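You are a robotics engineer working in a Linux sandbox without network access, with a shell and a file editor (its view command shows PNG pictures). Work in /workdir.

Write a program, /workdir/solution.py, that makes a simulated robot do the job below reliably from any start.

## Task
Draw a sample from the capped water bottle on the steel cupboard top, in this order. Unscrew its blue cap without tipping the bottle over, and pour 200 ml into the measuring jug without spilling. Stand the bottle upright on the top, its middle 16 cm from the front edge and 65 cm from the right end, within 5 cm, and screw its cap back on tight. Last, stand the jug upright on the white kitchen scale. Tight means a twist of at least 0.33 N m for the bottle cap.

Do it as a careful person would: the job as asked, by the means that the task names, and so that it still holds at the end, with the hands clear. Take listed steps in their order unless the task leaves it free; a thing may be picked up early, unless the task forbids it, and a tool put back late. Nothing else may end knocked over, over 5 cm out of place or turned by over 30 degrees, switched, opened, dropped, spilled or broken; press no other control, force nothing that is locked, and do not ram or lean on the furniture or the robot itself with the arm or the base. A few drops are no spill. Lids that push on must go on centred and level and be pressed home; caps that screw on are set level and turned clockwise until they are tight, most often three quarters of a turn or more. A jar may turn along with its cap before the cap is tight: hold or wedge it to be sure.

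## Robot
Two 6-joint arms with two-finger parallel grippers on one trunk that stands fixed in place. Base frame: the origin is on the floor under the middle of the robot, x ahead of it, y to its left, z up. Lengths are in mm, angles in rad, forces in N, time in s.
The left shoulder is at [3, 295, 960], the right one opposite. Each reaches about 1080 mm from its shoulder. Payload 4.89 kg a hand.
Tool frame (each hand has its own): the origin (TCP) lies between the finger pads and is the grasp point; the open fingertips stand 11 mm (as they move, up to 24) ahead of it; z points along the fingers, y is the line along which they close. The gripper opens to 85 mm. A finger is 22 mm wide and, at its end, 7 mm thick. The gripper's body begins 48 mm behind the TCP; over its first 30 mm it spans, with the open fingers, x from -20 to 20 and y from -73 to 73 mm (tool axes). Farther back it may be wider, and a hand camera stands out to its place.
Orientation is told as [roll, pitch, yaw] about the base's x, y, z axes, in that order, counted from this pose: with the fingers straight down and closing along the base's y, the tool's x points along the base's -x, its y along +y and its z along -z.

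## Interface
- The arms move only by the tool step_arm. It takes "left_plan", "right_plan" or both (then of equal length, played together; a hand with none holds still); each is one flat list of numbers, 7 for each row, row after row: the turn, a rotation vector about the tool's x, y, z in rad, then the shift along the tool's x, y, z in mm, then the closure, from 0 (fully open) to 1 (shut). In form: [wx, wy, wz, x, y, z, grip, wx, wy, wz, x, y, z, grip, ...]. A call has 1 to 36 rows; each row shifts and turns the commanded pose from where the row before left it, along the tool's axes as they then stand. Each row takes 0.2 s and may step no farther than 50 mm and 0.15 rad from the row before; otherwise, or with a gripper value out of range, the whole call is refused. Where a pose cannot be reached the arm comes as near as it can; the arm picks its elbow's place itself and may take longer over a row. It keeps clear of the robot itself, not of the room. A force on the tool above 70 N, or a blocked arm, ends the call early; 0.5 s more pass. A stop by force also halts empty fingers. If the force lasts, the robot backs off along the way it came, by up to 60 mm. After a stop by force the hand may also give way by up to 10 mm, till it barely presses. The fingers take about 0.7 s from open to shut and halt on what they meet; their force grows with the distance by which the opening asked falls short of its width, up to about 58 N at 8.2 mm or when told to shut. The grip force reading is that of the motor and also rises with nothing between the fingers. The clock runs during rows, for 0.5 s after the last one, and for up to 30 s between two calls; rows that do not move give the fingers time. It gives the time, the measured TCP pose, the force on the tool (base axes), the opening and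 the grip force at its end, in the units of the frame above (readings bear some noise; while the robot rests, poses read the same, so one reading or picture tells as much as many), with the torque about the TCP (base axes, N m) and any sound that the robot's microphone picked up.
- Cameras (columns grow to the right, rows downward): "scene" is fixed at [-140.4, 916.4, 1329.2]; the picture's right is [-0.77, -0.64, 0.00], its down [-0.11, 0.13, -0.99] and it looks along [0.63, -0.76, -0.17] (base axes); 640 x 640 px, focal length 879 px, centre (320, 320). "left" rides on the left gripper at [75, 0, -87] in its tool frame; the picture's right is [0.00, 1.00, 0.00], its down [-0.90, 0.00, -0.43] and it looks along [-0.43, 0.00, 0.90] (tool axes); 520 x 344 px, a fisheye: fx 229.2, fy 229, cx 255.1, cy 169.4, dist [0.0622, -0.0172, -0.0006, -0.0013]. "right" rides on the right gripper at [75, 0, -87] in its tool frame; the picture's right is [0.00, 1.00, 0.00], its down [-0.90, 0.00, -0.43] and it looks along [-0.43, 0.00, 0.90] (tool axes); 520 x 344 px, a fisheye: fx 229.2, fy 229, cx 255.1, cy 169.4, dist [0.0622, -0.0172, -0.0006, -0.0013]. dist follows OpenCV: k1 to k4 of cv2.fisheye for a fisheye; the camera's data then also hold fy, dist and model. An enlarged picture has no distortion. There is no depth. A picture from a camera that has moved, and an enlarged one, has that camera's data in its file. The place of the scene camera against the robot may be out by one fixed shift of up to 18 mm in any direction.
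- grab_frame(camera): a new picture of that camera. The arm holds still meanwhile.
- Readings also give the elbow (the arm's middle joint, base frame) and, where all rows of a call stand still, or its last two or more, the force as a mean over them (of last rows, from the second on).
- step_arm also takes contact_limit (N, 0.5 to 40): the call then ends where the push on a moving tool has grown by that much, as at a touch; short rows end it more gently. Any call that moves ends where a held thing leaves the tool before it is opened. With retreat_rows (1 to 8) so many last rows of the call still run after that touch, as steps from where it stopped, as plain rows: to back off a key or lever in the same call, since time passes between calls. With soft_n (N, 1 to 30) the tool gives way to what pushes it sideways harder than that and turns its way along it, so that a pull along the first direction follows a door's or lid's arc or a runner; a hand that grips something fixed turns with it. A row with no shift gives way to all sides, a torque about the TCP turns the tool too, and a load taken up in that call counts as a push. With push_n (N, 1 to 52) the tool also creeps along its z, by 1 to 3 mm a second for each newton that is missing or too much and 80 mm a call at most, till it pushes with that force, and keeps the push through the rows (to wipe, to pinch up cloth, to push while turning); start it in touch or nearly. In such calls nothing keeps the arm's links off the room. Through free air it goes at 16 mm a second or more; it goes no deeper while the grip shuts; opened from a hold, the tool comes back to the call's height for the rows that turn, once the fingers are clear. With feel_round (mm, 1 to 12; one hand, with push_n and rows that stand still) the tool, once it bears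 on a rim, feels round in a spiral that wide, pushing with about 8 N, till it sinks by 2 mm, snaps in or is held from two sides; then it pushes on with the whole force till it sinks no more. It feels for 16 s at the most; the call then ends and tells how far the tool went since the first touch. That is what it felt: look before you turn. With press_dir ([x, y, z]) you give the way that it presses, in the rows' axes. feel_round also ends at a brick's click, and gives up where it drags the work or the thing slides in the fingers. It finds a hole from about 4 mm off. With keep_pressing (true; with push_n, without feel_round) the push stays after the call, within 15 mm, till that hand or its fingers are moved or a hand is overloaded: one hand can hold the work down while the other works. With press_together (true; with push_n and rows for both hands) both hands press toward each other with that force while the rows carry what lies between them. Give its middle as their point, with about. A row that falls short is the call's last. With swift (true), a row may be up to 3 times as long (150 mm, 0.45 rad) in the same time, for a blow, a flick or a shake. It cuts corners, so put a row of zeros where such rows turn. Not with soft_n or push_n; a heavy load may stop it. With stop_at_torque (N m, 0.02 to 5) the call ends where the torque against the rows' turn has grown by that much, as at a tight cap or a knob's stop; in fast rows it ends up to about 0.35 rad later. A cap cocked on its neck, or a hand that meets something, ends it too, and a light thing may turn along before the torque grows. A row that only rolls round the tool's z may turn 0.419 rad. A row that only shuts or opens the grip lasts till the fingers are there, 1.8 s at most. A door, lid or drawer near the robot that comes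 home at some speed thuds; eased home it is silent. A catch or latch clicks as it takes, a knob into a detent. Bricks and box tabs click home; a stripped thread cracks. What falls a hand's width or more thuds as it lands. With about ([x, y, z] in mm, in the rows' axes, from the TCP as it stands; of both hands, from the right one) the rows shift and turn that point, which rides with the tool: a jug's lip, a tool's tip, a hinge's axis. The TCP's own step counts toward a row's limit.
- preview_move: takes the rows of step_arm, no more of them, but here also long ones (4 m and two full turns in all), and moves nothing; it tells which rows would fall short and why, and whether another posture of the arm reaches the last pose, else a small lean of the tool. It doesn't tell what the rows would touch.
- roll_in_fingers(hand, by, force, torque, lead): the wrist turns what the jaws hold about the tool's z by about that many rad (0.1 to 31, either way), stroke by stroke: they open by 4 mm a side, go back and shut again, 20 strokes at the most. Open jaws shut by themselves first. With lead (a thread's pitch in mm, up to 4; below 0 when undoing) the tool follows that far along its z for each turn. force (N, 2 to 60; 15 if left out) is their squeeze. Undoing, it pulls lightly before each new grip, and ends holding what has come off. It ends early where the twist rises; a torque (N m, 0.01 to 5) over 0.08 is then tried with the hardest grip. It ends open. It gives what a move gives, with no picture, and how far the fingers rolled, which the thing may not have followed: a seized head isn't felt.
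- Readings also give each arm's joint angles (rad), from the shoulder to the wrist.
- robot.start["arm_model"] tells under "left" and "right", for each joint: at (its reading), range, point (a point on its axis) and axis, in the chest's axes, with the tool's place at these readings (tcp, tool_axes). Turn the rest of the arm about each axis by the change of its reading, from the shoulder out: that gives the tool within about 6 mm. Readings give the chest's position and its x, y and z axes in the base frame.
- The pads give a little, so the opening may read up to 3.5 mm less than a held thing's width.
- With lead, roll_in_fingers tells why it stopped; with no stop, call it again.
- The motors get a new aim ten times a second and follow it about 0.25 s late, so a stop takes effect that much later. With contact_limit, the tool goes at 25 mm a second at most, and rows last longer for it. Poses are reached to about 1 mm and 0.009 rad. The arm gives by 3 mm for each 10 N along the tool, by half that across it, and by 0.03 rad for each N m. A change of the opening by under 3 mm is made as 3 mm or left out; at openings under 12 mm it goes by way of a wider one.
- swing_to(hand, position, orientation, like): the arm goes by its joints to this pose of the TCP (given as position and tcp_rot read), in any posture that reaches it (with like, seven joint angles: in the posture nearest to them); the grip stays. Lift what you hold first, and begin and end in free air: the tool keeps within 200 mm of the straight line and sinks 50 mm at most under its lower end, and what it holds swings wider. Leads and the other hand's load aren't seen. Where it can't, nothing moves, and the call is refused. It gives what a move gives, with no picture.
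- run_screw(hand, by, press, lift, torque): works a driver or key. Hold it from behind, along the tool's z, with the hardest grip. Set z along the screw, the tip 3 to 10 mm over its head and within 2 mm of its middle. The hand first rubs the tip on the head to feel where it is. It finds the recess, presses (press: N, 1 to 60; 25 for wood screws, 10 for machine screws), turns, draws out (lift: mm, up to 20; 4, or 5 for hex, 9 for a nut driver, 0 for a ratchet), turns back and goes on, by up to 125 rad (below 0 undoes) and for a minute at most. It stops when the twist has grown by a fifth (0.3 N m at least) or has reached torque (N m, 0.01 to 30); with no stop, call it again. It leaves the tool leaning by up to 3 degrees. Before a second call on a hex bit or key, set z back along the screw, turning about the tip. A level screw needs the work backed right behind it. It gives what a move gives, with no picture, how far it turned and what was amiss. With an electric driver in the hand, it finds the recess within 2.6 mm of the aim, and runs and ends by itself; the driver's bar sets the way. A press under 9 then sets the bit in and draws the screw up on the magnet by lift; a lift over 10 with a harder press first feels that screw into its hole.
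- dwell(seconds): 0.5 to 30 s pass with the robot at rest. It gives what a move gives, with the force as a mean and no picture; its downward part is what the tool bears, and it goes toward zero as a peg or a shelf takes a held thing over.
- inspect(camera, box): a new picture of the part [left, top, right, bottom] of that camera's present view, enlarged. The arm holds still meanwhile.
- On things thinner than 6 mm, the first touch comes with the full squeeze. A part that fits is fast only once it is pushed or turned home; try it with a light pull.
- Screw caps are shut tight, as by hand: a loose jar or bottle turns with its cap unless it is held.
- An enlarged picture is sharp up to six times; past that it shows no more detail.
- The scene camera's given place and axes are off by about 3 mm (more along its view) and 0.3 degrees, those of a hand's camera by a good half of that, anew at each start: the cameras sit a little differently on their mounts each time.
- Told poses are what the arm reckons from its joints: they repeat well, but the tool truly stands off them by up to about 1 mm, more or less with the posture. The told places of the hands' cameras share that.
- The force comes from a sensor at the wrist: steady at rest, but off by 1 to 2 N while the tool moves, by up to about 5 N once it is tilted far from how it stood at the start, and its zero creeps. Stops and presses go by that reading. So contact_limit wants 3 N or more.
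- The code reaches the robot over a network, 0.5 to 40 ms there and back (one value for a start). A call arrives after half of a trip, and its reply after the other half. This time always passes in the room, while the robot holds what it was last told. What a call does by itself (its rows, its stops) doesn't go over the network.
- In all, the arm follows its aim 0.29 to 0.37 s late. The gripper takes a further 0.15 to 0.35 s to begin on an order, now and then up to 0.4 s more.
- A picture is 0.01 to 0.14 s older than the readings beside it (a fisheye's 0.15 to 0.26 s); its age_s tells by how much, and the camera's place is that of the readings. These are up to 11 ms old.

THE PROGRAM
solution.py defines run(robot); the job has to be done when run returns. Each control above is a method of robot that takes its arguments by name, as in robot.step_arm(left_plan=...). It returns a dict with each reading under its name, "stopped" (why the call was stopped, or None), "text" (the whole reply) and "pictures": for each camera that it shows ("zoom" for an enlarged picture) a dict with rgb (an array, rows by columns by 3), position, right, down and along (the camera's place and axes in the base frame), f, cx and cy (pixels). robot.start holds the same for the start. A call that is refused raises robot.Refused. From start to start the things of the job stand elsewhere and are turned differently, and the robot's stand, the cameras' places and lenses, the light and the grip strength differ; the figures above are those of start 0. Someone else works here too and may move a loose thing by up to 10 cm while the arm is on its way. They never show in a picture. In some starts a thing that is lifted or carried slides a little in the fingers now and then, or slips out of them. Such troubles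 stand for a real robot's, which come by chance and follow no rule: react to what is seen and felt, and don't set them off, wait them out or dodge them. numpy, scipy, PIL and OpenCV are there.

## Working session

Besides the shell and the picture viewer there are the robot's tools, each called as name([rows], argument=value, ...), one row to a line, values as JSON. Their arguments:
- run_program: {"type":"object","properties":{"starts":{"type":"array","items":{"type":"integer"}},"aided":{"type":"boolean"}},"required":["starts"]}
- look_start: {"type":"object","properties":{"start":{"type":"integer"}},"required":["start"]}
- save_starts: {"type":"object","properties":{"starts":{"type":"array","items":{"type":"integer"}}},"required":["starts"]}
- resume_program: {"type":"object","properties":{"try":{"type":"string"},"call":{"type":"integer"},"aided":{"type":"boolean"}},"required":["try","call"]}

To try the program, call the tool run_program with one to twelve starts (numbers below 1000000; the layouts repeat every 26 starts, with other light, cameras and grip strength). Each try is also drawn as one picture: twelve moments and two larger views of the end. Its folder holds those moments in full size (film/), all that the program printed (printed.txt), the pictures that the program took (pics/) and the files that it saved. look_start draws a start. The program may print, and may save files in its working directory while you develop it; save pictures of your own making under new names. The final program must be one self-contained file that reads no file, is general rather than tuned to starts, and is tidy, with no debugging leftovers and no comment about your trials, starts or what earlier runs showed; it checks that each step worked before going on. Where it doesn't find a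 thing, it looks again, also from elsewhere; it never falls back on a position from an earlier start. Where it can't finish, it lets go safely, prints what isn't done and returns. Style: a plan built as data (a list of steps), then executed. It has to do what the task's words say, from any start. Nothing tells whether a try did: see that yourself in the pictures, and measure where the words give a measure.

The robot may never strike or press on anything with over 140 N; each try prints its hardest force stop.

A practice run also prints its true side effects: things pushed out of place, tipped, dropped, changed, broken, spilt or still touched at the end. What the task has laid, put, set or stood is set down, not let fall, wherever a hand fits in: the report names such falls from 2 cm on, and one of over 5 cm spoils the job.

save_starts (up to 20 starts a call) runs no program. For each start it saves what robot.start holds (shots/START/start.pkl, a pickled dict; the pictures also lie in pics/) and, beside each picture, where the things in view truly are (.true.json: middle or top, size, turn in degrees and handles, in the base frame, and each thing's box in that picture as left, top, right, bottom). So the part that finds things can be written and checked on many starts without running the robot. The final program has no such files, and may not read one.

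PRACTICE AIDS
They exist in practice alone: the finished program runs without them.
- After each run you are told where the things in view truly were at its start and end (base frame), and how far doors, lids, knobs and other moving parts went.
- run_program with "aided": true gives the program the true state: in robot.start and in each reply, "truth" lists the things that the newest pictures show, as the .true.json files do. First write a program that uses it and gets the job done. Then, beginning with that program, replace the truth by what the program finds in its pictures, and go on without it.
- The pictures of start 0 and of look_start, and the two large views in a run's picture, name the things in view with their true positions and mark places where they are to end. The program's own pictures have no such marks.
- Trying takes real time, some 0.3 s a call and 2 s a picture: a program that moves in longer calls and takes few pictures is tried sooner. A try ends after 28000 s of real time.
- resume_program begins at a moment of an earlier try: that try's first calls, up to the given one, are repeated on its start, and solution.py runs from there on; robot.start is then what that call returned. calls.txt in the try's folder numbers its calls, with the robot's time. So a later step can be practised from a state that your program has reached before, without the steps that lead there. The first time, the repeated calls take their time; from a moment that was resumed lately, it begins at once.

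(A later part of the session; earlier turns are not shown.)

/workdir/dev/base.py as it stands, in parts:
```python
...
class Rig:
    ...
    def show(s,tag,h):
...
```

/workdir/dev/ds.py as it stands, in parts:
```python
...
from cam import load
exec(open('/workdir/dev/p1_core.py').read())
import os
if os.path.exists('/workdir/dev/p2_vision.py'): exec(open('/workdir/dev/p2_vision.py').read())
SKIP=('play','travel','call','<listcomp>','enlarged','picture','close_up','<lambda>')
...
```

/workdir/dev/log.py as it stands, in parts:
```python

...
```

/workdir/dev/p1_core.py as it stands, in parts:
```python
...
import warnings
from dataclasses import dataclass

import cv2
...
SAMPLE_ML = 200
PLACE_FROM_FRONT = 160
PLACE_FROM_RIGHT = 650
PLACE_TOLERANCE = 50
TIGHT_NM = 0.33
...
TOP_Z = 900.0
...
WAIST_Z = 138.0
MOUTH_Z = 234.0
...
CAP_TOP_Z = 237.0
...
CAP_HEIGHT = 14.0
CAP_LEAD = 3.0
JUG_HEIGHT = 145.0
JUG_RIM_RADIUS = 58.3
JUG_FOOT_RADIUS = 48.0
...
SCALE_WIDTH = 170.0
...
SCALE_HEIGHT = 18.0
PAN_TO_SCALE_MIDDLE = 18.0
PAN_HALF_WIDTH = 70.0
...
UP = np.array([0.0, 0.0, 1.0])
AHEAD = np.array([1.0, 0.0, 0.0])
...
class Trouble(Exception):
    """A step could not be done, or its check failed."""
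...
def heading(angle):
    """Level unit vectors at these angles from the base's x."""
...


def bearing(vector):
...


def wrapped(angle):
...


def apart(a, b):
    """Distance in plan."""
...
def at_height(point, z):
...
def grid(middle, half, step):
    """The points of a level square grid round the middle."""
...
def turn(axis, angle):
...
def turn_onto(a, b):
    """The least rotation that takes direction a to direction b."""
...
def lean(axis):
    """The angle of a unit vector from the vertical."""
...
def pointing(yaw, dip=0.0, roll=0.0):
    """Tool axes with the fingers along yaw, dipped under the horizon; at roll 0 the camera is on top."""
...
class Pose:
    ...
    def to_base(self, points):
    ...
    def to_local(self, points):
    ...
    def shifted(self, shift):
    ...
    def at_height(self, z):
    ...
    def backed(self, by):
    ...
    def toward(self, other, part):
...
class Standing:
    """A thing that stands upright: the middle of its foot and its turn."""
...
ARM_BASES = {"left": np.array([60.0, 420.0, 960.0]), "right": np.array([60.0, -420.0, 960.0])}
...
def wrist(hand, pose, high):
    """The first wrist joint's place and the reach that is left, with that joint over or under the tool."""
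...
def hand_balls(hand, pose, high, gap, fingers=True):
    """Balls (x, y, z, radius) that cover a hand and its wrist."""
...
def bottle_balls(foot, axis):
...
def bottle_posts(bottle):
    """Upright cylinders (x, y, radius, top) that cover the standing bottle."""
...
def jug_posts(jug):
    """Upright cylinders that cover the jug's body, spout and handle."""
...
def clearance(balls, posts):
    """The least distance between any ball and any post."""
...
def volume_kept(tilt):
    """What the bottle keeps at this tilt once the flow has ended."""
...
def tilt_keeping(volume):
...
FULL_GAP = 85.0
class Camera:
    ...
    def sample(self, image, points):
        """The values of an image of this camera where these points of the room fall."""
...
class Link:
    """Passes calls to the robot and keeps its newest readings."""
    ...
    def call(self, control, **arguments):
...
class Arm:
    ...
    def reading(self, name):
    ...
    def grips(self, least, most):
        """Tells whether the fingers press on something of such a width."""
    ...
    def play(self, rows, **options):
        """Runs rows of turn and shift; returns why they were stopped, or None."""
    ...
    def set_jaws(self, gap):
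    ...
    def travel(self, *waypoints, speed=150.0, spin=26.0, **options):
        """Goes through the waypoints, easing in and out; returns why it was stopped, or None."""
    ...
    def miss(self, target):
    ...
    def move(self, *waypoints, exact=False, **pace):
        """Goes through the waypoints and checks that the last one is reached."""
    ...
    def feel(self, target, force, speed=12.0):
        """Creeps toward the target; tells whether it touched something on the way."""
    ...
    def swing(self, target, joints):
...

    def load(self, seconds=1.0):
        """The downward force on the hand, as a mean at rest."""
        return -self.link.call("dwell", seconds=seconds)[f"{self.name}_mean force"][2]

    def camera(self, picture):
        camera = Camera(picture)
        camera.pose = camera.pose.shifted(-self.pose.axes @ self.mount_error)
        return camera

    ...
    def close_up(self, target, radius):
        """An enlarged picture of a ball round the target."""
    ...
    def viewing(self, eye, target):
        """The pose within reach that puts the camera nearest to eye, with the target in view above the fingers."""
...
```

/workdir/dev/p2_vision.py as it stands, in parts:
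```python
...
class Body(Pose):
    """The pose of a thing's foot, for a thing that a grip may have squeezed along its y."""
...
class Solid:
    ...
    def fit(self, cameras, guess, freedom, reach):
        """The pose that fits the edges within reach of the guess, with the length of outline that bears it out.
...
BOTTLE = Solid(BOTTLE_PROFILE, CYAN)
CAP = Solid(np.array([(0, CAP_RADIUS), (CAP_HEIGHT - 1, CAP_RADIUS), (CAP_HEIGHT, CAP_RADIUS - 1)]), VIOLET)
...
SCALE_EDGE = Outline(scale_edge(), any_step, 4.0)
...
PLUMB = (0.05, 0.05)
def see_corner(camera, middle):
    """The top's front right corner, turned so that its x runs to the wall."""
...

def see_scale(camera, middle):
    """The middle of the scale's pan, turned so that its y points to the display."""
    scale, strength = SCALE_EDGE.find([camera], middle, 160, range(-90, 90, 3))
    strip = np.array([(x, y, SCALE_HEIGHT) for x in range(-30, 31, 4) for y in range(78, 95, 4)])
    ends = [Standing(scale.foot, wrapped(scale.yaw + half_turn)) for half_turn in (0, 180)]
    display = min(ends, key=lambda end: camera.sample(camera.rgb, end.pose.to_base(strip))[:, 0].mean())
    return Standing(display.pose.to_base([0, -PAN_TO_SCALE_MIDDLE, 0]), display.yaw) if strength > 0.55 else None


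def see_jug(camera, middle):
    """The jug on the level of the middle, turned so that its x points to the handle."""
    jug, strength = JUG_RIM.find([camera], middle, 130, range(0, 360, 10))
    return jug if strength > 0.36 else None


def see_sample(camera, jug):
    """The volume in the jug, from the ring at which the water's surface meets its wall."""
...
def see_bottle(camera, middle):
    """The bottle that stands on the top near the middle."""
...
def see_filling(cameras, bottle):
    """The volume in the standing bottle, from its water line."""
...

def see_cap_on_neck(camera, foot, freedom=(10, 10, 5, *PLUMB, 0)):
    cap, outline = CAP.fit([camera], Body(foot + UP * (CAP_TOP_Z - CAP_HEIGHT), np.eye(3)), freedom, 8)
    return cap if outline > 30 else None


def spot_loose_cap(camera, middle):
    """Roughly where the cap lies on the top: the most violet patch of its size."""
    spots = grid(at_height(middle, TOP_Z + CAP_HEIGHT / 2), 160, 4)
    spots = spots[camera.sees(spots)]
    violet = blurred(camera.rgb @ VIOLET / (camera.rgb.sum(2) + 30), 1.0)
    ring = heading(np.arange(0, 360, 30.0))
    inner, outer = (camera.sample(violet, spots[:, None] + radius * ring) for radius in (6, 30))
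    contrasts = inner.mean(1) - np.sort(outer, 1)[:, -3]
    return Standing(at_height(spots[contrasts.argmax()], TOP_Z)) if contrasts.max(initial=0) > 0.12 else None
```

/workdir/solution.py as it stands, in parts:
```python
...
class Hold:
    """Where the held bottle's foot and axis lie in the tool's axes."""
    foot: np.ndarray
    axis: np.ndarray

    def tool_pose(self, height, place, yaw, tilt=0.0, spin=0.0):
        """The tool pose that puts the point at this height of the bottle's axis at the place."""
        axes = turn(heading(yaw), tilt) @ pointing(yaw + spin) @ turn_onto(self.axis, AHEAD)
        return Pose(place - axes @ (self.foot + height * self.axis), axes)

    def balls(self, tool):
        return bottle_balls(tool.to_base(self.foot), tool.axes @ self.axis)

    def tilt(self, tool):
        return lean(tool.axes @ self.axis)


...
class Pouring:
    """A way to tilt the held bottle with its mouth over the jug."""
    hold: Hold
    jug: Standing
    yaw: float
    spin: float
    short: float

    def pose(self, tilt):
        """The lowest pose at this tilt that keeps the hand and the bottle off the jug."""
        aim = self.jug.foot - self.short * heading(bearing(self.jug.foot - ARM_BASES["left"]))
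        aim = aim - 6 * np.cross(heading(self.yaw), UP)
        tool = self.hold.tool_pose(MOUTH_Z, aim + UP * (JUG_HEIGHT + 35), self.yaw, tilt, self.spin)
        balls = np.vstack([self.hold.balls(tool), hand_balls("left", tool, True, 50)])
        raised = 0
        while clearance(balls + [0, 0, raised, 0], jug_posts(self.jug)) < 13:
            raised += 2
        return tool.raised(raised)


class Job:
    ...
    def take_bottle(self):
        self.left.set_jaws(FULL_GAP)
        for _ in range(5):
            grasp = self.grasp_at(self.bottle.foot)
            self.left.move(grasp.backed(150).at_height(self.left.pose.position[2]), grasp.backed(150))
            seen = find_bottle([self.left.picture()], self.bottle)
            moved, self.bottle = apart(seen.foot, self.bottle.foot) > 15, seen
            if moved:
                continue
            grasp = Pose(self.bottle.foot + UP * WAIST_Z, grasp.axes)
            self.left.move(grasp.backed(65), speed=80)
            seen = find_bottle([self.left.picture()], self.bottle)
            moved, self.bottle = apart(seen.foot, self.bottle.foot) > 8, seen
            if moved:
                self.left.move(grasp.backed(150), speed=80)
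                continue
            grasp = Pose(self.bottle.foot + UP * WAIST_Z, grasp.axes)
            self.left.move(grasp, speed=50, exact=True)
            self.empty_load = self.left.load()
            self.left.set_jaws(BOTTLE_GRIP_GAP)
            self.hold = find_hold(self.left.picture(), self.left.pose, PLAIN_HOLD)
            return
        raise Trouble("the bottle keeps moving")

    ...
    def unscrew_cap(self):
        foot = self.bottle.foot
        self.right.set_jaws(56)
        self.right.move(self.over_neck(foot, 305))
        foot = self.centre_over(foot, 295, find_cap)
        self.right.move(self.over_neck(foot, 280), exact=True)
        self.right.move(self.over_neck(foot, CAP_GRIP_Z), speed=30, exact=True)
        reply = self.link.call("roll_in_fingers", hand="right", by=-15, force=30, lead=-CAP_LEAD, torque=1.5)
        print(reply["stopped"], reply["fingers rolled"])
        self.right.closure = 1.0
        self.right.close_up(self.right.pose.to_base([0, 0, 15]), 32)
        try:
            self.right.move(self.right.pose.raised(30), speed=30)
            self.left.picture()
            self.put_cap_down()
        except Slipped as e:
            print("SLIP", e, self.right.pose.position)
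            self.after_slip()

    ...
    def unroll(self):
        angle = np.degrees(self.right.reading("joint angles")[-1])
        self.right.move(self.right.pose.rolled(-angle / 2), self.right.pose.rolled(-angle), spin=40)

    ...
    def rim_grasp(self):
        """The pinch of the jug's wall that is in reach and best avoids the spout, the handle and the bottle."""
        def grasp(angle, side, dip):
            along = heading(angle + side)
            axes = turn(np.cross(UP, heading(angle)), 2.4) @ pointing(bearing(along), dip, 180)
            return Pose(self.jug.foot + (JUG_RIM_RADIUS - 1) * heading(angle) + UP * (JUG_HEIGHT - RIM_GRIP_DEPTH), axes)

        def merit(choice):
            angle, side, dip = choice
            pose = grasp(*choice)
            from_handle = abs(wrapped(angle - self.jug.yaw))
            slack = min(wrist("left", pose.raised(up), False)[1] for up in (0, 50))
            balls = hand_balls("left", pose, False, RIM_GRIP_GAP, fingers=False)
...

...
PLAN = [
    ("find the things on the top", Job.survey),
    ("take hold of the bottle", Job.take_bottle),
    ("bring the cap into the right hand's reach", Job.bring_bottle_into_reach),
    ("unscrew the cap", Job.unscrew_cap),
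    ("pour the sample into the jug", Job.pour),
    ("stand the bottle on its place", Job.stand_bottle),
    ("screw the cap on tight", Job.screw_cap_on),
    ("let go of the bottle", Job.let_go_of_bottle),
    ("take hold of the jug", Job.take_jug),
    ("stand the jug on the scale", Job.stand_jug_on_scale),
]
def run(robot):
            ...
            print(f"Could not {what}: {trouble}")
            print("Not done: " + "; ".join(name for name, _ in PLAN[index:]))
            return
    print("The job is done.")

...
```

```bash
cd /workdir/dev; python - <<'E'
s=open('p2_vision.py').read()
a=s.index("def see_scale("); b=s.index("def see_jug(")
s=s[:a]+'''def see_scale(camera, middle):
    """The middle of the scale's pan, turned so that its y points to the display."""
    scale, strength = SCALE_EDGE.find([camera], middle, 160, range(-90, 90, 3))

    def brightness(end, points):
        return camera.sample(camera.rgb[..., 0], end.pose.to_base(points)).mean()
    if strength < 0.58 or brightness(scale, grid(UP * SCALE_HEIGHT, PAN_HALF_WIDTH, 10)) < 90:
        return None
    strip = [(x, y, SCALE_HEIGHT) for x in range(-30, 31, 4) for y in range(78, 95, 4)]
    ends = [Standing(scale.foot, wrapped(scale.yaw + half_turn)) for half_turn in (0, 180)]
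    display = min(ends, key=lambda end: brightness(end, strip))
    return Standing(display.pose.to_base([0, -PAN_TO_SCALE_MIDDLE, 0]), display.yaw)


'''+s[b:]
a=s.index("def see_cap_on_neck("); b=s.index("def spot_loose_cap(")
s=s[:a]+'''def see_cap(camera, guess, freedom):
    """The pose of the cap's open end, near the guess."""
    cap, outline = CAP.fit([camera], Body(guess.position, guess.axes), (*freedom, 0), 8)
    return cap if outline > 30 else None


'''+s[b:]
open('p2_vision.py','w').write(s)
s=open('p1_core.py').read()
s=s.replace("from dataclasses import dataclass\n","from collections.abc import Callable\nfrom dataclasses import dataclass\n")
a=s.index("    def load(self"); b=s.index("    def camera(self")
s=s[:a]+s[b:]
open('p1_core.py','w').write(s)
E
cat > p3_steps.py <<'E'


# ------------------------------------------------- poses and ways of the hands

@dataclass(frozen=True)
class Posture:
    """A resting pose of the left hand, with joint angles (rad) near those that it is to have there."""
    pose: Pose
    joints: tuple


LEVEL = Posture(Pose(np.array([490.0, 190.0, 1250.0]), pointing(-30)), (0, -0.4, 0, 2.0, 0, -1.0, 0))
DIPPED = Posture(Pose(np.array([600.0, 230.0, 1250.0]), pointing(-20, 50, 180)), (0, 0, 0, 1.5, 2.0, 1.5, 0))
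RIGHT_PARK = Pose(np.array([470.0, -430.0, 1320.0]), pointing(0, 90, 180))

CARRY_Z = TOP_Z + JUG_HEIGHT + 25 + WAIST_Z
CARRY_TILT = 30.0
STEEP_TILT = 76.0
BOTTLE_GRIP_GAP = 46.0
BOTTLE_GRIP_FORCES = (23, 42)
FINGERTIPS = 23.0
OVER_BOTTLE = 280.0
CAP_SEAT_Z = 227.0
CAP_OPEN_GAP = 56.0
CAP_NEAR_GAP = 44.0
CAP_TWIST_NM = 0.5
RIM_OPEN_GAP = 40.0
RIM_GRIP_DEPTH = 8.0
JUG_LIFT = 40.0


def over_neck(foot, height, roll=0.0):
    """The right hand's pose with the fingers straight down, so high over a point."""
    return Pose(foot + UP * height, pointing(bearing(foot - ARM_BASES["right"]) - 10, 90, 180 + roll))


def right_slack(foot, height):
    return wrist("right", over_neck(foot, height), False)[1]


@dataclass(frozen=True)
class Hold:
    """Where the held bottle's foot and axis lie in the tool's axes."""
    foot: np.ndarray
    axis: np.ndarray

    def body(self, tool):
        """The held bottle, which the jaws squeeze a little."""
        axes = tool.axes @ turn_onto(AHEAD, self.axis) @ np.column_stack([UP, np.cross(AHEAD, UP), AHEAD])
        return Body(tool.to_base(self.foot), axes, 0.89)

    def tool_pose(self, height, place, yaw, tilt=0.0, spin=0.0):
        """The tool pose that puts the point at this height of the bottle's axis at the place."""
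        axes = turn(heading(yaw), tilt) @ pointing(yaw + spin) @ turn_onto(self.axis, AHEAD)
        return Pose(place - axes @ (self.foot + height * self.axis), axes)

    def balls(self, tool):
        """Balls that cover the bottle and the hand."""
        bottle = bottle_balls(tool.to_base(self.foot), tool.axes @ self.axis)
        return np.vstack([bottle, hand_balls("left", tool, True, 50)])

    def tilt(self, tool):
        return lean(tool.axes @ self.axis)


PLAIN_HOLD = Hold(-WAIST_Z * AHEAD, AHEAD)


def waist_grasp(foot, jug):
    """The level grasp of a bottle standing there that best avoids the jug, and the room that it leaves."""
    def room(yaw):
        grasp = PLAIN_HOLD.tool_pose(0, foot, yaw)
        return min(clearance(hand_balls("left", grasp.backed(back), True, FULL_GAP), jug_posts(jug))
                   for back in (0, 50, 100, 150))
    yaw = max(range(-50, 21, 5), key=lambda yaw: min(room(yaw), 50) - 0.2 * abs(yaw + 30))
    return PLAIN_HOLD.tool_pose(0, foot, yaw), room(yaw)


@dataclass(frozen=True)
class Pouring:
    """A way to tilt the held bottle with its mouth over the jug."""
    hold: Hold
    jug: Standing
    yaw: float
    spin: float
    short: float

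    def pose(self, tilt):
        """The lowest pose at this tilt that keeps the hand and the bottle off the jug."""
        short = self.short + np.interp(tilt, [CARRY_TILT, CARRY_TILT + 12], [40, 0])
        aim = self.jug.foot - short * heading(bearing(self.jug.foot - ARM_BASES["left"]))
        aim = aim - 6 * np.cross(heading(self.yaw), UP)
        tool = self.hold.tool_pose(MOUTH_Z, aim + UP * (JUG_HEIGHT + 35), self.yaw, tilt, self.spin)
        balls, raised = self.hold.balls(tool), 0
        while clearance(balls + [0, 0, raised, 0], jug_posts(self.jug)) < 13:
            raised += 2
        return tool.raised(raised)

    def merit(self):
        poses = [self.pose(CARRY_TILT).at_height(CARRY_Z), self.pose(45), self.pose(86)]
        slack = min(wrist("left", pose, True)[1] for pose in poses)
        return (3 * min(slack, 20) - 0.3 * poses[-1].position[2] - 0.5 * self.spin - 0.7 * self.short
                - 0.3 * abs(self.yaw + 10))


def best_pouring(hold, jug):
    ways = itertools.product(range(-40, 21, 10), (0, 12, 24), (0, 15))
    return max((Pouring(hold, jug, *way) for way in ways), key=Pouring.merit)


def rim_grasp(jug, bottle):
    """The pinch of the jug's wall that is in reach and best avoids the spout, the handle and the bottle."""
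    def grasp(angle, side, dip):
        axes = turn(np.cross(UP, heading(angle)), 2.4) @ pointing(angle + side, dip, 180)
        return Pose(jug.foot + (JUG_RIM_RADIUS - 1) * heading(angle) + UP * (JUG_HEIGHT - RIM_GRIP_DEPTH), axes)

    def merit(choice):
        angle, side, dip = choice
        pose = grasp(*choice)
        from_handle = abs(wrapped(angle - jug.yaw))
        slack = min(wrist("left", pose.raised(up), False)[1] for up in (0, 50))
        balls = hand_balls("left", pose, False, RIM_OPEN_GAP, fingers=False)
        room = min(clearance(balls[1:], jug_posts(jug)), clearance(balls, bottle_posts(bottle)) - 15)
        return (4 * min(slack, 15) + 3 * min(room, 12) + 2 * min(from_handle - 40, 130 - from_handle, 8)
                - 0.25 * abs(wrapped(angle + side + 20)) - 0.4 * abs(dip - 55))
    choices = [(angle, side, dip) for angle in range(0, 360, 10) for side in (-90, 90)
               for dip in (70, 55, 45, 36, 28) if -100 <= wrapped(angle + side) <= 50]
    return grasp(*max(choices, key=merit))


# ------------------------------------------------------------- where to look

@dataclass(frozen=True)
class Sought:
    """How to look for a thing: its finder, the height and radius of the close-up, and the camera's offsets."""
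    name: str
    see: Callable
    height: float
    radius: float
    eyes: tuple


SIDE_EYES = ((-250, -260, 470), (-160, -330, 490))
FRONT_EYES = ((-200, -60, 490), (-280, -150, 500))
A_BOTTLE = Sought("bottle", see_bottle, 110, 240, FRONT_EYES + SIDE_EYES)
A_JUG = Sought("jug", see_jug, 110, 190, SIDE_EYES + FRONT_EYES)
A_SCALE = Sought("scale", see_scale, 40, 260, SIDE_EYES[::-1] + FRONT_EYES)
A_CAP = Sought("cap", spot_loose_cap, 0, 200, ((-130, 0, 450), *SIDE_EYES))
SEARCH_PLACES = [np.array([x, y, TOP_Z]) for y in (-40, 190, -270) for x in (900, 700)]


# -------------------------------------------------------------------- the job

class Job:
    """The steps, and what is known of the things between them."""

    def __init__(self, robot):
        self.link = Link(robot)
        self.left = Arm(self.link, "left")
        self.right = Arm(self.link, "right")
        self.posture = None
        self.corner = self.bottle = self.cap = self.jug = self.scale = None
        self.hold = PLAIN_HOLD
        self.mouth = None
        self.pinch = None
        self.filling = None
        self.poured = 0.0

    @property
    def holds_bottle(self):
        return self.posture is LEVEL and self.left.grips(40, 60)

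    @property
    def holds_jug(self):
        return self.posture is DIPPED and self.left.grips(2, 14)

    @property
    def holds_cap(self):
        return self.right.grips(27, 35)

    @property
    def place(self):
        return self.corner.pose.to_base([PLACE_FROM_FRONT, PLACE_FROM_RIGHT, 0])

    # looking

    def look_from(self, eye, thing, place):
        target = place + UP * thing.height
        if stopped := self.right.travel(self.right.viewing(at_height(place, TOP_Z) + eye, target)):
            raise Trouble(f"the right hand was held up: {stopped}")
        return self.right.close_up(target, thing.radius)

    def find(self, thing, last_seen=None, widely=True):
        """Looks where the thing was last seen, all over the top, and then again from elsewhere."""
        places = ([last_seen.foot] if last_seen else []) + (SEARCH_PLACES if widely else [])
        for eye, place in itertools.product(thing.eyes if widely else thing.eyes[:2], places):
            if found := thing.see(self.look_from(eye, thing, place), place):
                return found
        raise Trouble(f"the {thing.name} is not to be seen")

    def jug_has_moved(self):
        """Looks at the jug again while the left hand is close to it."""
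        before, seen = self.jug, self.find(A_JUG, self.jug, widely=False)
        moved = apart(before.foot, seen.foot) > 10
        self.jug = seen if moved else Standing(seen.foot, before.yaw)
        return moved

    def find_corner(self):
        for shift in ((0, 0, 0), (-40, -100, 40), (40, 60, 80)):
            self.right.move(RIGHT_PARK.shifted(shift))
            if corner := see_corner(self.right.picture(), np.array([600.0, -750.0, TOP_Z])):
                return corner
        raise Trouble("the corner of the top is not to be seen")

    def survey(self):
        self.corner = self.find_corner()
        self.rest_left(LEVEL)
        self.jug = self.find(A_JUG)
        self.scale = self.find(A_SCALE)
        self.bottle = self.find(A_BOTTLE)

    # moving the empty hands

    def rest_left(self, posture):
        """Opens the left hand, draws it back and brings it to rest in this posture."""
        if self.posture is LEVEL and self.left.pose.position[2] < CARRY_Z - 20:
            self.left.set_jaws(FULL_GAP)
            self.left.move(self.left.pose.backed(120), speed=70)
        if self.posture is DIPPED and self.left.gap < RIM_OPEN_GAP - 3:
            self.left.set_jaws(RIM_OPEN_GAP)
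        if self.posture and self.left.miss(self.posture.pose)[0] > 10:
            risen = self.left.pose.raised(45)
            self.left.travel(risen, speed=60)
            self.left.move(risen.shifted(-70 * AHEAD).at_height(self.posture.pose.position[2]), self.posture.pose)
        if posture is not self.posture:
            self.left.swing(posture.pose, posture.joints)
            self.posture = posture

    def unroll_right(self):
        angle = np.degrees(self.right.reading("joint angles")[-1])
        self.right.move(self.right.pose.rolled(-angle / 2), self.right.pose.rolled(-angle), spin=40)

    def raise_right(self):
        if self.right.pose.position[2] < TOP_Z + OVER_BOTTLE - 5:
            self.right.travel(self.right.pose.raised(25), speed=40)
            self.right.travel(self.right.pose.at_height(TOP_Z + OVER_BOTTLE), speed=90)

    def park_right(self):
        self.raise_right()
        self.right.move(RIGHT_PARK)

    # the bottle

    def sight_bottle(self, axes, back):
        """The left camera's picture of the bottle from so far back, or None if the bottle has moved."""
        self.left.move(Pose(self.bottle.foot + UP * WAIST_Z, axes).backed(back), speed=90)
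        picture = self.left.picture()
        seen = see_bottle(picture, self.bottle.foot)
        if not seen:
            raise Trouble("the bottle is not where it was")
        moved, self.bottle = apart(seen.foot, self.bottle.foot) > 12, seen
        return None if moved else picture

    def take_bottle(self):
        if self.holds_bottle:
            return
        self.rest_left(LEVEL)
        self.left.set_jaws(FULL_GAP)
        self.bottle = self.find(A_BOTTLE, self.bottle)
        self.park_right()
        for _ in range(5):
            grasp, _ = waist_grasp(self.bottle.foot, self.jug)
            self.left.move(grasp.backed(150).at_height(self.left.pose.position[2]))
            far = self.sight_bottle(grasp.axes, 150)
            near = far and self.sight_bottle(grasp.axes, 65)
            if near:
                break
            self.left.move(self.left.pose.backed(60), speed=90)
        else:
            raise Trouble("the bottle keeps moving")
        self.filling = self.filling or see_filling([far, near], self.bottle)
        if not self.filling or self.filling < SAMPLE_ML:
            raise Trouble("not enough water is to be seen in the bottle")
        self.grip_bottle(grasp.axes)

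    def grip_bottle(self, axes):
        """Grips the standing bottle's waist, a little further round if the pads have met its ribs."""
        for swivel in (0, 8, -8):
            if swivel:
                self.left.set_jaws(70)
            self.left.move(Pose(self.bottle.foot + UP * WAIST_Z, turn(UP, swivel) @ axes), speed=40, exact=True)
            self.left.set_jaws(BOTTLE_GRIP_GAP)
            if self.left.grip_force < BOTTLE_GRIP_FORCES[1]:
                break
        self.hold = PLAIN_HOLD
        self.adjust_grip()
        self.measure_hold()
        self.bottle = Standing(at_height(self.left.pose.to_base(self.hold.foot), TOP_Z))

    def adjust_grip(self):
        """Sets a squeeze that holds the thin bottle firmly and does not crush it."""
        least, most = BOTTLE_GRIP_FORCES
        for _ in range(2):
            if not least <= self.left.grip_force <= most:
                self.left.set_jaws(FULL_GAP * (1 - self.left.closure) + (3 if self.left.grip_force > most else -3))
        if not self.holds_bottle:
            raise Trouble("the left hand has no hold of the bottle")

    def measure_hold(self):
        tool = self.left.pose
        body, outline = BOTTLE.fit([self.left.picture()], self.hold.body(tool), (6, 2, 6, 3, 3, 0.05), 10)
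        if outline < 100 or not self.holds_bottle:
            raise Trouble("the bottle is not in the left hand")
        self.hold = Hold(tool.to_local(body.position), body.axes[:, 2] @ tool.axes)

    def lift_bottle(self):
        self.adjust_grip()
        self.left.move(self.left.pose.raised(15), speed=25)
        self.measure_hold()

    @property
    def bottle_stands(self):
        return self.left.pose.to_base(self.hold.foot)[2] < TOP_Z + 6

    def move_bottle(self, foot):
        """Carries the held bottle to this spot, sets it down by feel and grips it afresh."""
        if self.bottle_stands:
            self.lift_bottle()
        grasp, _ = waist_grasp(foot, self.jug)
        yaw = bearing(grasp.axes[:, 2])
        over = self.hold.tool_pose(0, foot, yaw).at_height(self.left.pose.position[2])
        if any(clearance(self.hold.balls(self.left.pose.toward(over, part)), jug_posts(self.jug)) < 8
               for part in np.linspace(0.1, 1, 10)):
            self.left.move(self.left.pose.at_height(CARRY_Z), speed=80)
        self.left.move(over.at_height(self.left.pose.position[2]), speed=80, spin=15)
        self.left.move(self.hold.tool_pose(0, foot + UP * 18, yaw), speed=80)
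        self.measure_hold()
        down = self.hold.tool_pose(0, foot, yaw)
        self.left.move(down.raised(7), speed=30, exact=True)
        if not self.left.feel(down.raised(-8), 4):
            raise Trouble("the bottle did not meet the top")
        self.bottle = Standing(at_height(self.left.pose.to_base(self.hold.foot), TOP_Z))
        self.left.set_jaws(70)
        self.grip_bottle(grasp.axes)

    def room_at(self, foot):
        """How well a spot suits the bottle: clear of the jug, and with its neck in the right hand's reach."""
        room = min(waist_grasp(foot, self.jug)[1], clearance(bottle_balls(foot, UP), jug_posts(self.jug)))
        return min(room, 15) + min(right_slack(foot, OVER_BOTTLE + 15), 15)

    def bring_bottle_into_reach(self):
        if right_slack(self.bottle.foot, OVER_BOTTLE + 15) > 3:
            return
        spots = [spot for spot in self.corner.pose.to_base(grid(np.array([160, 740, 0]), 60, 20))
                 if apart(spot, self.place) > PLACE_TOLERANCE + 20]
        self.move_bottle(max(spots, key=lambda spot: self.room_at(spot) - 0.1 * apart(spot, self.bottle.foot)))

    def stand_bottle(self):
        self.park_right()
        spots = grid(self.place, 20, 20)
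        self.move_bottle(max(spots, key=lambda spot: self.room_at(spot) - 0.2 * apart(spot, self.place)))
        if apart(self.bottle.foot, self.place) > PLACE_TOLERANCE - 10:
            raise Trouble("the bottle stands off its place")

    def let_go_of_bottle(self):
        self.park_right()
        self.left.set_jaws(FULL_GAP)
        self.left.move(self.left.pose.backed(120), speed=70)
        self.rest_left(DIPPED)
        self.check_bottle()

    def check_bottle(self):
        self.bottle = self.find(A_BOTTLE, self.bottle)
        if apart(self.bottle.foot, self.place) > PLACE_TOLERANCE - 5:
            raise Trouble("the bottle stands off its place")

    # pouring

    def bring_bottle_to_jug(self):
        self.jug = self.find(A_JUG, self.jug)
        for _ in range(4):
            self.park_right()
            if self.bottle_stands:
                self.lift_bottle()
            ready = best_pouring(self.hold, self.jug).pose(CARRY_TILT)
            self.left.move(self.left.pose.at_height(CARRY_Z), speed=80)
            self.left.move(ready.at_height(CARRY_Z), speed=80, spin=12)
            self.measure_hold()
            if not self.jug_has_moved():
                return best_pouring(self.hold, self.jug)
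        raise Trouble("the jug keeps moving")

    def tilt_bottle(self, way, tilt, spin):
        now = way.hold.tilt(self.left.pose)
        tilts = np.linspace(now, tilt, int(abs(tilt - now) / 4) + 2)[1:]
        self.left.move(*map(way.pose, tilts), speed=50, spin=spin)

    def measure_sample(self):
        for eye in SIDE_EYES:
            picture = self.look_from(eye, A_JUG, self.jug.foot)
            jug = see_jug(picture, self.jug.foot)
            if jug and apart(jug.foot, self.jug.foot) > 20:
                raise Trouble("the jug has moved")
            if sample := jug and see_sample(picture, jug):
                return sample
        raise Trouble("no water is to be seen in the jug")

    def pour(self):
        """Tilts by stages: each tilt is reckoned from the bottle's shape and corrected by the level in the jug."""
        way = self.bring_bottle_to_jug()
        self.left.move(way.pose(CARRY_TILT), speed=50, spin=12)
        surplus = 0.0
        try:
            self.tilt_bottle(way, 45, 8)
            self.tilt_bottle(way, min(STEEP_TILT, tilt_keeping(self.filling - 100)), 3)
            for goal in (SAMPLE_ML - 70, SAMPLE_ML - 20, SAMPLE_ML, SAMPLE_ML):
                if self.poured > goal - 5:
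                    continue
                self.tilt_bottle(way, tilt_keeping(self.filling - goal + surplus), 0.8)
                self.link.call("dwell", seconds=10)
                reckoned = self.filling - volume_kept(way.hold.tilt(self.left.pose))
                surplus = 0.75 * (self.measure_sample() - reckoned)
                self.poured = reckoned + surplus
        finally:
            self.tilt_bottle(way, CARRY_TILT, 10)
            self.left.move(self.left.pose.at_height(CARRY_Z), speed=60)
        self.poured = self.measure_sample()
        print(f"The jug holds {self.poured:.0f} ml.")
        if abs(self.poured - SAMPLE_ML) > 20:
            raise Trouble("the sample is off its measure")

    # the cap

    def neck_views(self):
        """Two close-ups of the bottle's neck from opposite sides, each with the tool's axes."""
        foot, views = self.bottle.foot, []
        over = over_neck(foot, OVER_BOTTLE + 15)
        self.raise_right()
        self.right.set_jaws(CAP_OPEN_GAP)
        self.right.move(over)
        for roll in (-90, 90):
            self.right.move(over, over.rolled(roll))
            views.append((self.right.close_up(foot + UP * MOUTH_Z, 45), self.right.pose.axes))
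        self.right.move(over)
        return views

    def find_cap_on_neck(self):
        """The middle of the open end of the cap on the bottle, or None; the first look also trues up the camera."""
        views = self.neck_views()
        shut = Pose(self.bottle.foot + UP * (CAP_TOP_Z - CAP_HEIGHT), np.eye(3))
        caps = [see_cap(picture, shut, (10, 10, 5, *PLUMB)) for picture, _ in views]
        if not all(caps):
            return None
        middle = np.mean([cap.position for cap in caps], 0)
        if self.cap is None:
            middle[2] = shut.position[2]
            self.right.mount_error = np.mean([(cap.position - middle) @ axes for cap, (_, axes) in zip(caps, views)], 0)
        self.cap = Standing(at_height(middle, TOP_Z))
        return middle

    def roll_cap(self, way, torque):
        """Turns the cap stroke by stroke (way 1 shuts, -1 opens); returns why that ended and the angle (rad)."""
        rolled = 0.0
        for _ in range(2):
            reply = self.link.call("roll_in_fingers", hand="right", by=15 * way, force=30, lead=CAP_LEAD * way,
                                   torque=torque)
            rolled += abs(reply["fingers rolled"])
            if reply["stopped"]:
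                break
        return reply["stopped"] or "it turns on and on", rolled

    def unscrew_cap(self):
        cap = self.find_cap_on_neck()
        if cap is None and self.cap is None:
            raise Trouble("no cap is to be seen on the bottle")
        if cap is None:
            return
        self.adjust_grip()
        grip = over_neck(cap, FINGERTIPS - 1)
        self.right.move(grip.raised(35), exact=True)
        self.right.move(grip, speed=30, exact=True)
        ended, _ = self.roll_cap(-1, 1.5)
        if "come off" not in ended:
            self.right.set_jaws(CAP_OPEN_GAP)
            raise Trouble(f"the cap has not come off: {ended}")
        self.right.closure = 1.0
        self.right.move(self.right.pose.at_height(TOP_Z + OVER_BOTTLE), speed=30)
        if not self.holds_cap:
            raise Trouble("the cap is not in the right hand")

    def cap_spot(self):
        """A spot to the right of the bottle's place that is in reach and leaves the hand room."""
        posts = bottle_posts(self.bottle) + bottle_posts(Standing(self.place)) + jug_posts(self.jug)

        def merit(spot):
            room = clearance(hand_balls("right", over_neck(spot, FINGERTIPS), False, CAP_OPEN_GAP), posts)
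            return min(room, 30) + 3 * min(right_slack(spot, OVER_BOTTLE), 10)
        return max(self.corner.pose.to_base([(x, 540, 0) for x in range(240, 90, -10)]), key=merit)

    def lay_cap_aside(self):
        if not self.holds_cap:
            return
        self.raise_right()
        self.unroll_right()
        self.cap = Standing(self.cap_spot())
        down = over_neck(self.cap.foot, FINGERTIPS)
        self.right.move(down.at_height(TOP_Z + OVER_BOTTLE), speed=80)
        self.right.move(down.raised(14), speed=80)
        if not self.right.feel(down.raised(-8), 4):
            raise Trouble("the cap did not meet the top")
        self.right.set_jaws(CAP_OPEN_GAP)
        self.right.move(down.raised(60), speed=60)
        seen = spot_loose_cap(self.right.close_up(self.cap.foot, 90), self.cap.foot)
        self.raise_right()
        if not seen:
            raise Trouble("the cap does not lie where it was put")

    def find_mouth(self):
        pictures = [picture for picture, _ in self.neck_views()]
        held = self.hold.body(self.left.pose)
        guess = Body(at_height(held.position, TOP_Z), held.axes, held.squeeze)
        body, outline = BOTTLE.fit(pictures, guess, (5, 5, 1, 1, 1, 0.04), 6)
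        if outline < 25:
            raise Trouble("the bottle's mouth is not to be seen")
        return at_height(body.to_base(UP * MOUTH_Z), TOP_Z)

    def pick_up_cap(self):
        self.cap = self.find(A_CAP, self.cap)
        foot = self.cap.foot
        self.right.move(over_neck(foot, OVER_BOTTLE))
        self.right.move(over_neck(foot, 90), speed=90)
        cap = see_cap(self.right.close_up(foot + UP * 7, 50), Pose(foot, np.eye(3)), (10, 10, 0.3, *PLUMB))
        if not cap:
            raise Trouble("the cap is not where it was")
        foot = at_height(cap.position, TOP_Z)
        self.right.move(over_neck(foot, 50), exact=True)
        self.right.move(over_neck(foot, FINGERTIPS + 2), speed=30, exact=True)
        self.right.set_jaws(0)
        if not self.holds_cap:
            raise Trouble("the fingers have missed the cap")
        self.raise_right()

    def seating_pose(self):
        """The right hand's pose that sets the held cap level on the neck, from a look at the cap."""
        tool = self.right.pose
        guess = Pose(tool.to_base([0, 0, FINGERTIPS + 1]), tool.axes @ turn(AHEAD, 180))
        cap = see_cap(self.right.close_up(tool.to_base([0, 0, 25]), 45), guess, (4, 2, 4, 0.5, 5))
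        if not cap or not self.holds_cap:
            raise Trouble("the cap is not in the right hand")
        axes = over_neck(self.mouth, 0).axes
        if lean(cap.axes[:, 2]) > 2.5:
            axes = axes @ turn_onto(cap.axes[:, 2] @ tool.axes, -UP)
        middle = tool.to_local(cap.to_base(UP * CAP_HEIGHT / 2))
        return Pose(self.mouth + UP * (CAP_SEAT_Z + CAP_HEIGHT / 2) - axes @ middle, axes)

    def set_cap_on(self):
        self.mouth = self.find_mouth()
        self.pick_up_cap()
        for _ in range(2):
            self.right.move(over_neck(self.mouth, OVER_BOTTLE - 10), speed=60)
            seat = self.seating_pose()
            self.right.move(seat.raised(14), speed=30, exact=True)
            touched = self.right.feel(seat.raised(-5), 5)
            if touched and self.right.pose.position[2] > seat.position[2] + 4:
                self.right.play([np.zeros(6)] * 3, push_n=8, feel_round=3)
            if touched and self.holds_cap and self.right.pose.position[2] < seat.position[2] + 4:
                self.right.set_jaws(CAP_NEAR_GAP)
                return
            self.right.move(self.right.pose.raised(12), speed=30)
        raise Trouble("the cap does not go over the neck")

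    def twist_borne(self):
        """Turns the clamped cap on by small steps, and tells the twist that it then bears."""
        self.right.set_jaws(CAP_NEAR_GAP)
        self.unroll_right()
        at_rest = self.right.reading("torque")[2]
        self.right.set_jaws(0)
        twist = 0.0
        for _ in range(12):
            if twist > CAP_TWIST_NM or not self.holds_cap:
                break
            self.right.play([[0, 0, 0.06, 0, 0, 0], np.zeros(6), np.zeros(6)])
            twist = max(twist, self.right.reading("torque")[2] - at_rest)
        self.right.set_jaws(CAP_OPEN_GAP)
        return twist

    def screw_cap_tight(self):
        self.adjust_grip()
        self.right.move(over_neck(self.mouth, CAP_SEAT_Z + FINGERTIPS - 1), speed=20, exact=True)
        _, rolled = self.roll_cap(1, CAP_TWIST_NM + 0.05)
        twist = self.twist_borne()
        self.raise_right()
        shut = Pose(self.mouth + UP * (CAP_TOP_Z - CAP_HEIGHT), np.eye(3))
        cap = see_cap(self.right.close_up(shut.position + UP * 7, 45), shut, (2, 2, 5, 5, 5))
        if not cap or rolled < np.pi or cap.position[2] > shut.position[2] + 3 or lean(cap.axes[:, 2]) > 6:
            raise Trouble("the cap does not sit down on its thread")
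        print(f"The cap bears {twist:.2f} N m.")
        if twist < TIGHT_NM + 0.08:
            raise Trouble("the cap is not tight")

    # the jug

    def find_jug(self):
        """Finds the jug on the top or on the scale."""
        self.jug = self.find(A_JUG, self.jug)
        level = TOP_Z + SCALE_HEIGHT * (apart(self.jug.foot, self.scale.foot) < SCALE_WIDTH / 2)
        if level != self.jug.foot[2]:
            self.jug = self.find(A_JUG, Standing(at_height(self.jug.foot, level)), widely=False)

    def take_jug(self):
        self.rest_left(DIPPED)
        self.left.set_jaws(RIM_OPEN_GAP)
        self.scale = self.find(A_SCALE, self.scale)
        for _ in range(4):
            self.find_jug()
            grasp = rim_grasp(self.jug, self.bottle)
            self.left.move(grasp.raised(110).shifted(-60 * heading(bearing(grasp.position - ARM_BASES["left"]))))
            self.left.move(grasp.raised(45), speed=80)
            if not self.jug_has_moved():
                break
            self.rest_left(DIPPED)
        else:
            raise Trouble("the jug keeps moving")
        if self.left.feel(grasp, 5, speed=20):
            raise Trouble("a finger has met the jug's rim")
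        self.left.set_jaws(0)
        self.pinch = grasp
        if not self.holds_jug:
            raise Trouble("the fingers have missed the jug's wall")

    def set_jug_down(self, down):
        self.left.move(down.at_height(self.left.pose.position[2]), speed=60, spin=15)
        if not self.left.feel(down.raised(-12), 4):
            raise Trouble("the jug has met nothing to stand on")
        self.left.set_jaws(RIM_OPEN_GAP)
        self.rest_left(DIPPED)

    def stand_jug_on_scale(self):
        self.left.move(self.pinch.raised(JUG_LIFT), speed=30)
        level = self.jug.foot[2] + JUG_LIFT
        foot_in_hand = self.pinch.to_local(self.jug.foot)
        axes = turn(UP, wrapped(-20 - bearing(self.pinch.axes[:, 2]))) @ self.pinch.axes
        over = Pose(at_height(self.scale.foot, level) - axes @ foot_in_hand, axes)
        self.left.move(self.left.pose.shifted((over.position - self.left.pose.position) / 3), over, speed=60, spin=15)
        self.scale = self.find(A_SCALE, self.scale, widely=False)
        hanging = self.find(A_JUG, Standing(over.to_base(foot_in_hand)), widely=False)
        if not self.holds_jug:
            raise Trouble("the jug is not in the left hand")
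        self.jug = Standing(self.scale.foot + UP * SCALE_HEIGHT, hanging.yaw)
        self.set_jug_down(over.shifted(self.jug.foot - hanging.foot))
        self.find_jug()
        if np.abs(self.scale.pose.to_local(self.jug.foot)[:2]).max() > PAN_HALF_WIDTH - JUG_FOOT_RADIUS + 8:
            raise Trouble("the jug stands off the middle of the pan")

    # ending, in order or after trouble

    def clear_hands(self):
        self.check_bottle()
        self.park_right()

    def settle(self):
        """Sets down whatever is carried and draws back the empty hands; a standing bottle stays held."""
        def clear_right():
            self.lay_cap_aside()
            self.right.set_jaws(CAP_OPEN_GAP)
            self.raise_right()
            self.unroll_right()
            self.park_right()

        def clear_left():
            if self.holds_jug:
                self.set_jug_down(self.pinch)
            elif not self.holds_bottle:
                self.rest_left(self.posture or LEVEL)
            elif not self.bottle_stands:
                self.move_bottle(self.bottle.foot)
        for action, _ in itertools.product((clear_right, clear_left), range(1)):
            try:
                action()
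            except Trouble as trouble:
                print(f"While clearing the hands: {trouble}.")

    def let_go(self):
        if self.holds_bottle and self.bottle_stands:
            try:
                self.rest_left(LEVEL)
            except Trouble as trouble:
                print(f"While letting go: {trouble}.")


# ------------------------------------------------------------------- the plan

@dataclass(frozen=True)
class Step:
    """An action that checks its own result, and the actions that restore its footing before a new try."""
    what: str
    action: Callable
    remedy: tuple = ()


TRIES = 3
OPEN_AGAIN = (Job.take_bottle, Job.unscrew_cap, Job.lay_cap_aside)
PLAN = [
    Step("find the things on the top", Job.survey),
    Step("take hold of the bottle", Job.take_bottle),
    Step("bring the bottle within the right hand's reach", Job.bring_bottle_into_reach, (Job.take_bottle,)),
    Step("unscrew the cap", Job.unscrew_cap, (Job.take_bottle,)),
    Step("lay the cap aside", Job.lay_cap_aside, (Job.take_bottle, Job.unscrew_cap)),
    Step(f"pour {SAMPLE_ML} ml into the jug", Job.pour, (Job.take_bottle,)),
    Step("stand the bottle on its place", Job.stand_bottle, (Job.take_bottle,)),
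    Step("set the cap on the bottle", Job.set_cap_on, OPEN_AGAIN),
    Step("screw the cap tight", Job.screw_cap_tight, (*OPEN_AGAIN, Job.set_cap_on)),
    Step("let go of the bottle", Job.let_go_of_bottle, (Job.take_bottle, Job.stand_bottle)),
    Step("take hold of the jug", Job.take_jug),
    Step("stand the jug on the scale", Job.stand_jug_on_scale, (Job.take_jug,)),
    Step("clear the hands", Job.clear_hands),
]


def carry_out(job, step):
    """Tries a step till it has worked; tells whether it did."""
    for attempt in range(TRIES):
        try:
            for action in (*step.remedy, step.action) if attempt else (step.action,):
                action(job)
            return True
        except Trouble as trouble:
            print(f"Trouble while trying to {step.what}: {trouble}.")
            job.settle()
    return False


def run(robot):
    job = Job(robot)
    for index, step in enumerate(PLAN):
        if not carry_out(job, step):
            job.let_go()
            print("Not done: " + "; ".join(left.what for left in PLAN[index:]) + ".")
            return
    print("The job is done.")
E
cat > dbg.py <<'E'

# ---- development prints
def _spy(owner,name,show):
    f=getattr(owner,name) if not isinstance(owner,dict) else owner[name]
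    def g(*a,**k):
        r=f(*a,**k)
        try: print('   ',name,show(r,*a))
        except Exception as e: print('   spy',name,e)
        return r
    if isinstance(owner,dict): owner[name]=g
    else: setattr(owner,name,g)
_r=lambda v,n=1: np.round(np.asarray(v,float),n).tolist()
def _who(): return '/'.join(f.name for f in __import__('traceback').extract_stack()[-8:-3] if f.name not in('g','run','carry_out','<listcomp>','<module>'))
for _n in ('JUG_RIM','SCALE_EDGE','TOP_CORNER'): _spy(globals()[_n],'find',lambda r,*a,n=_n:(n,_r(r[0].foot),round(r[0].yaw),round(r[1],2)))
_spy(CAP,'fit',lambda r,*a:('CAP',_r(r[0].position),round(lean(r[0].axes[:,2]),1),round(r[1])))
_spy(Job,'find',lambda r,j,t,*a:(t.name,_r(r.foot)))
_spy(Job,'measure_hold',lambda r,j:(_r(j.hold.foot+WAIST_Z*j.hold.axis),_r(j.hold.axis[1:]*57.3),j.left.gap,j.left.grip_force))
_spy(Job,'measure_sample',lambda r,j:(round(r,1),'tilt',round(j.hold.tilt(j.left.pose),2),'reckoned',round(j.filling-volume_kept(j.hold.tilt(j.left.pose)),1),'V0',round(j.filling)))
_spy(Job,'find_mouth',lambda r,j:(_r(r),_r(j.bottle.foot)))
_spy(Job,'find_cap_on_neck',lambda r,j:(r,_r(j.right.mount_error)))
_spy(Job,'roll_cap',lambda r,j,*a:(r,_r(j.right.pose.position),j.left.grip_force))
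_spy(Job,'seating_pose',lambda r,j:_r(r.position))
_spy(Arm,'feel',lambda r,a,t,*b:(a.name,r,_r(a.pose.position)))
_spy(globals(),'best_pouring',lambda r,*a:(r.yaw,r.spin,r.short,[round(wrist('left',p,True)[1]) for p in (r.pose(30).at_height(CARRY_Z),r.pose(45),r.pose(86))]))
_co=carry_out
def carry_out(job,step):
    print('==',step.what,job.link.readings['time_s'],'call',_N[0]); return _co(job,step)
_N=[0]; _c2=Link.call
def _count(self,c,**k):
    _N[0]+=1; return _c2(self,c,**k)
Link.call=_count
_run0=run
def run(robot):
    _run0(robot)
    robot.inspect(camera='scene',box=[0,330,310,640])
E
cat > build.sh <<'E'
cd /workdir/dev; (cat p1_core.py; echo; cat p2_vision.py p3_steps.py "$@") > ../solution.py; python -m py_compile ../solution.py; rm -rf ../__pycache__
E
cat > w.py <<'E'

PLAN=[PLAN[0],Step("x",lambda j:j.rest_left(DIPPED)),*PLAN[-3:]]
E
sh build.sh log.py dbg.py w.py; python - <<'E'
import time
exec(open('/workdir/dev/p1_core.py').read()+open('/workdir/dev/p2_vision.py').read()+open('/workdir/dev/p3_steps.py').read())
for x,y in ((780,-90),(800,70),(1030,-90),(1030,70),(950,-100),(1000,0)):
  for yaw in (0,90,140,180,270):
    t=time.time(); r=best_pouring(PLAIN_HOLD,Standing(np.array([x,y,900.]),yaw))
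    print(x,y,yaw,r.yaw,r.spin,r.short,[round(wrist('left',p,True)[1]) for p in (r.pose(30).at_height(CARRY_Z),r.pose(45),r.pose(86))],[round(r.pose(t).to_base(r.hold.foot+234*r.hold.axis)[2]-1045) for t in (30,45,55,65,76,86)],round(time.time()-t,1))
E
```

```text
780 -90 0 -10 0 0 [134, 149, 169] [147, 135, 123, 103, 63, 53] 0.5
780 -90 90 -10 0 0 [134, 139, 158] [221, 161, 123, 113, 97, 81] 0.6
780 -90 140 -10 0 0 [134, 147, 169] [147, 139, 131, 115, 85, 53] 0.5
780 -90 180 -10 0 0 [134, 149, 169] [147, 135, 123, 103, 63, 53] 0.4
780 -90 270 -10 0 0 [134, 149, 169] [165, 135, 123, 109, 87, 53] 0.5
800 70 0 -10 0 0 [196, 212, 227] [157, 135, 123, 103, 63, 53] 0.5
800 70 90 -10 0 0 [196, 201, 215] [227, 161, 123, 113, 97, 81] 0.6
800 70 140 -10 0 0 [196, 211, 227] [157, 139, 131, 115, 85, 53] 0.5
800 70 180 -10 0 0 [196, 212, 227] [157, 135, 123, 103, 63, 53] 0.4
800 70 270 -10 0 0 [196, 212, 227] [175, 135, 123, 109, 87, 53] 0.5
1030 -90 0 -20 12 15 [-30, -29, -7] [147, 143, 129, 107, 63, 53] 0.4
1030 -90 90 -20 12 15 [-30, -32, -15] [225, 155, 129, 119, 107, 89] 0.5
1030 -90 140 -20 12 15 [-30, -30, -8] [147, 147, 139, 115, 63, 61] 0.5
1030 -90 180 -20 12 15 [-30, -29, -7] [147, 143, 129, 107, 63, 53] 0.4
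1030 -90 270 -20 12 15 [-30, -29, -7] [169, 143, 129, 115, 91, 53] 0.4
1030 70 0 -10 0 15 [21, 23, 31] [145, 131, 117, 89, 63, 53] 0.4
1030 70 90 -10 12 15 [29, 29, 52] [215, 161, 129, 117, 103, 85] 0.5
1030 70 140 -10 0 15 [21, 21, 31] [159, 139, 131, 115, 85, 53] 0.5
1030 70 180 -10 0 15 [21, 23, 31] [145, 131, 117, 89, 63, 53] 0.4
1030 70 270 -10 0 15 [21, 23, 31] [155, 131, 117, 97, 65, 53] 0.4
950 -100 0 -20 0 15 [21, 24, 32] [145, 131, 117, 89, 63, 53] 0.4
950 -100 90 -10 0 15 [19, 16, 33] [203, 159, 123, 107, 93, 75] 0.5
950 -100 140 -20 0 15 [21, 21, 32] [145, 139, 125, 97, 63, 53] 0.4
950 -100 180 -20 0 15 [21, 24, 32] [145, 131, 117, 89, 63, 53] 0.4
950 -100 270 -20 0 15 [21, 24, 32] [165, 131, 121, 105, 71, 53] 0.4
1000 0 0 -10 0 15 [22, 27, 38] [139, 131, 117, 87, 63, 53] 0.4
1000 0 90 -10 0 15 [22, 18, 31] [211, 159, 123, 107, 93, 75] 0.5
1000 0 140 -10 0 15 [22, 24, 38] [151, 139, 131, 115, 81, 53] 0.4
1000 0 180 -10 0 15 [22, 27, 38] [139, 131, 117, 87, 63, 53] 0.4
1000 0 270 -10 0 15 [22, 27, 38] [149, 131, 117, 97, 65, 53] 0.4
```

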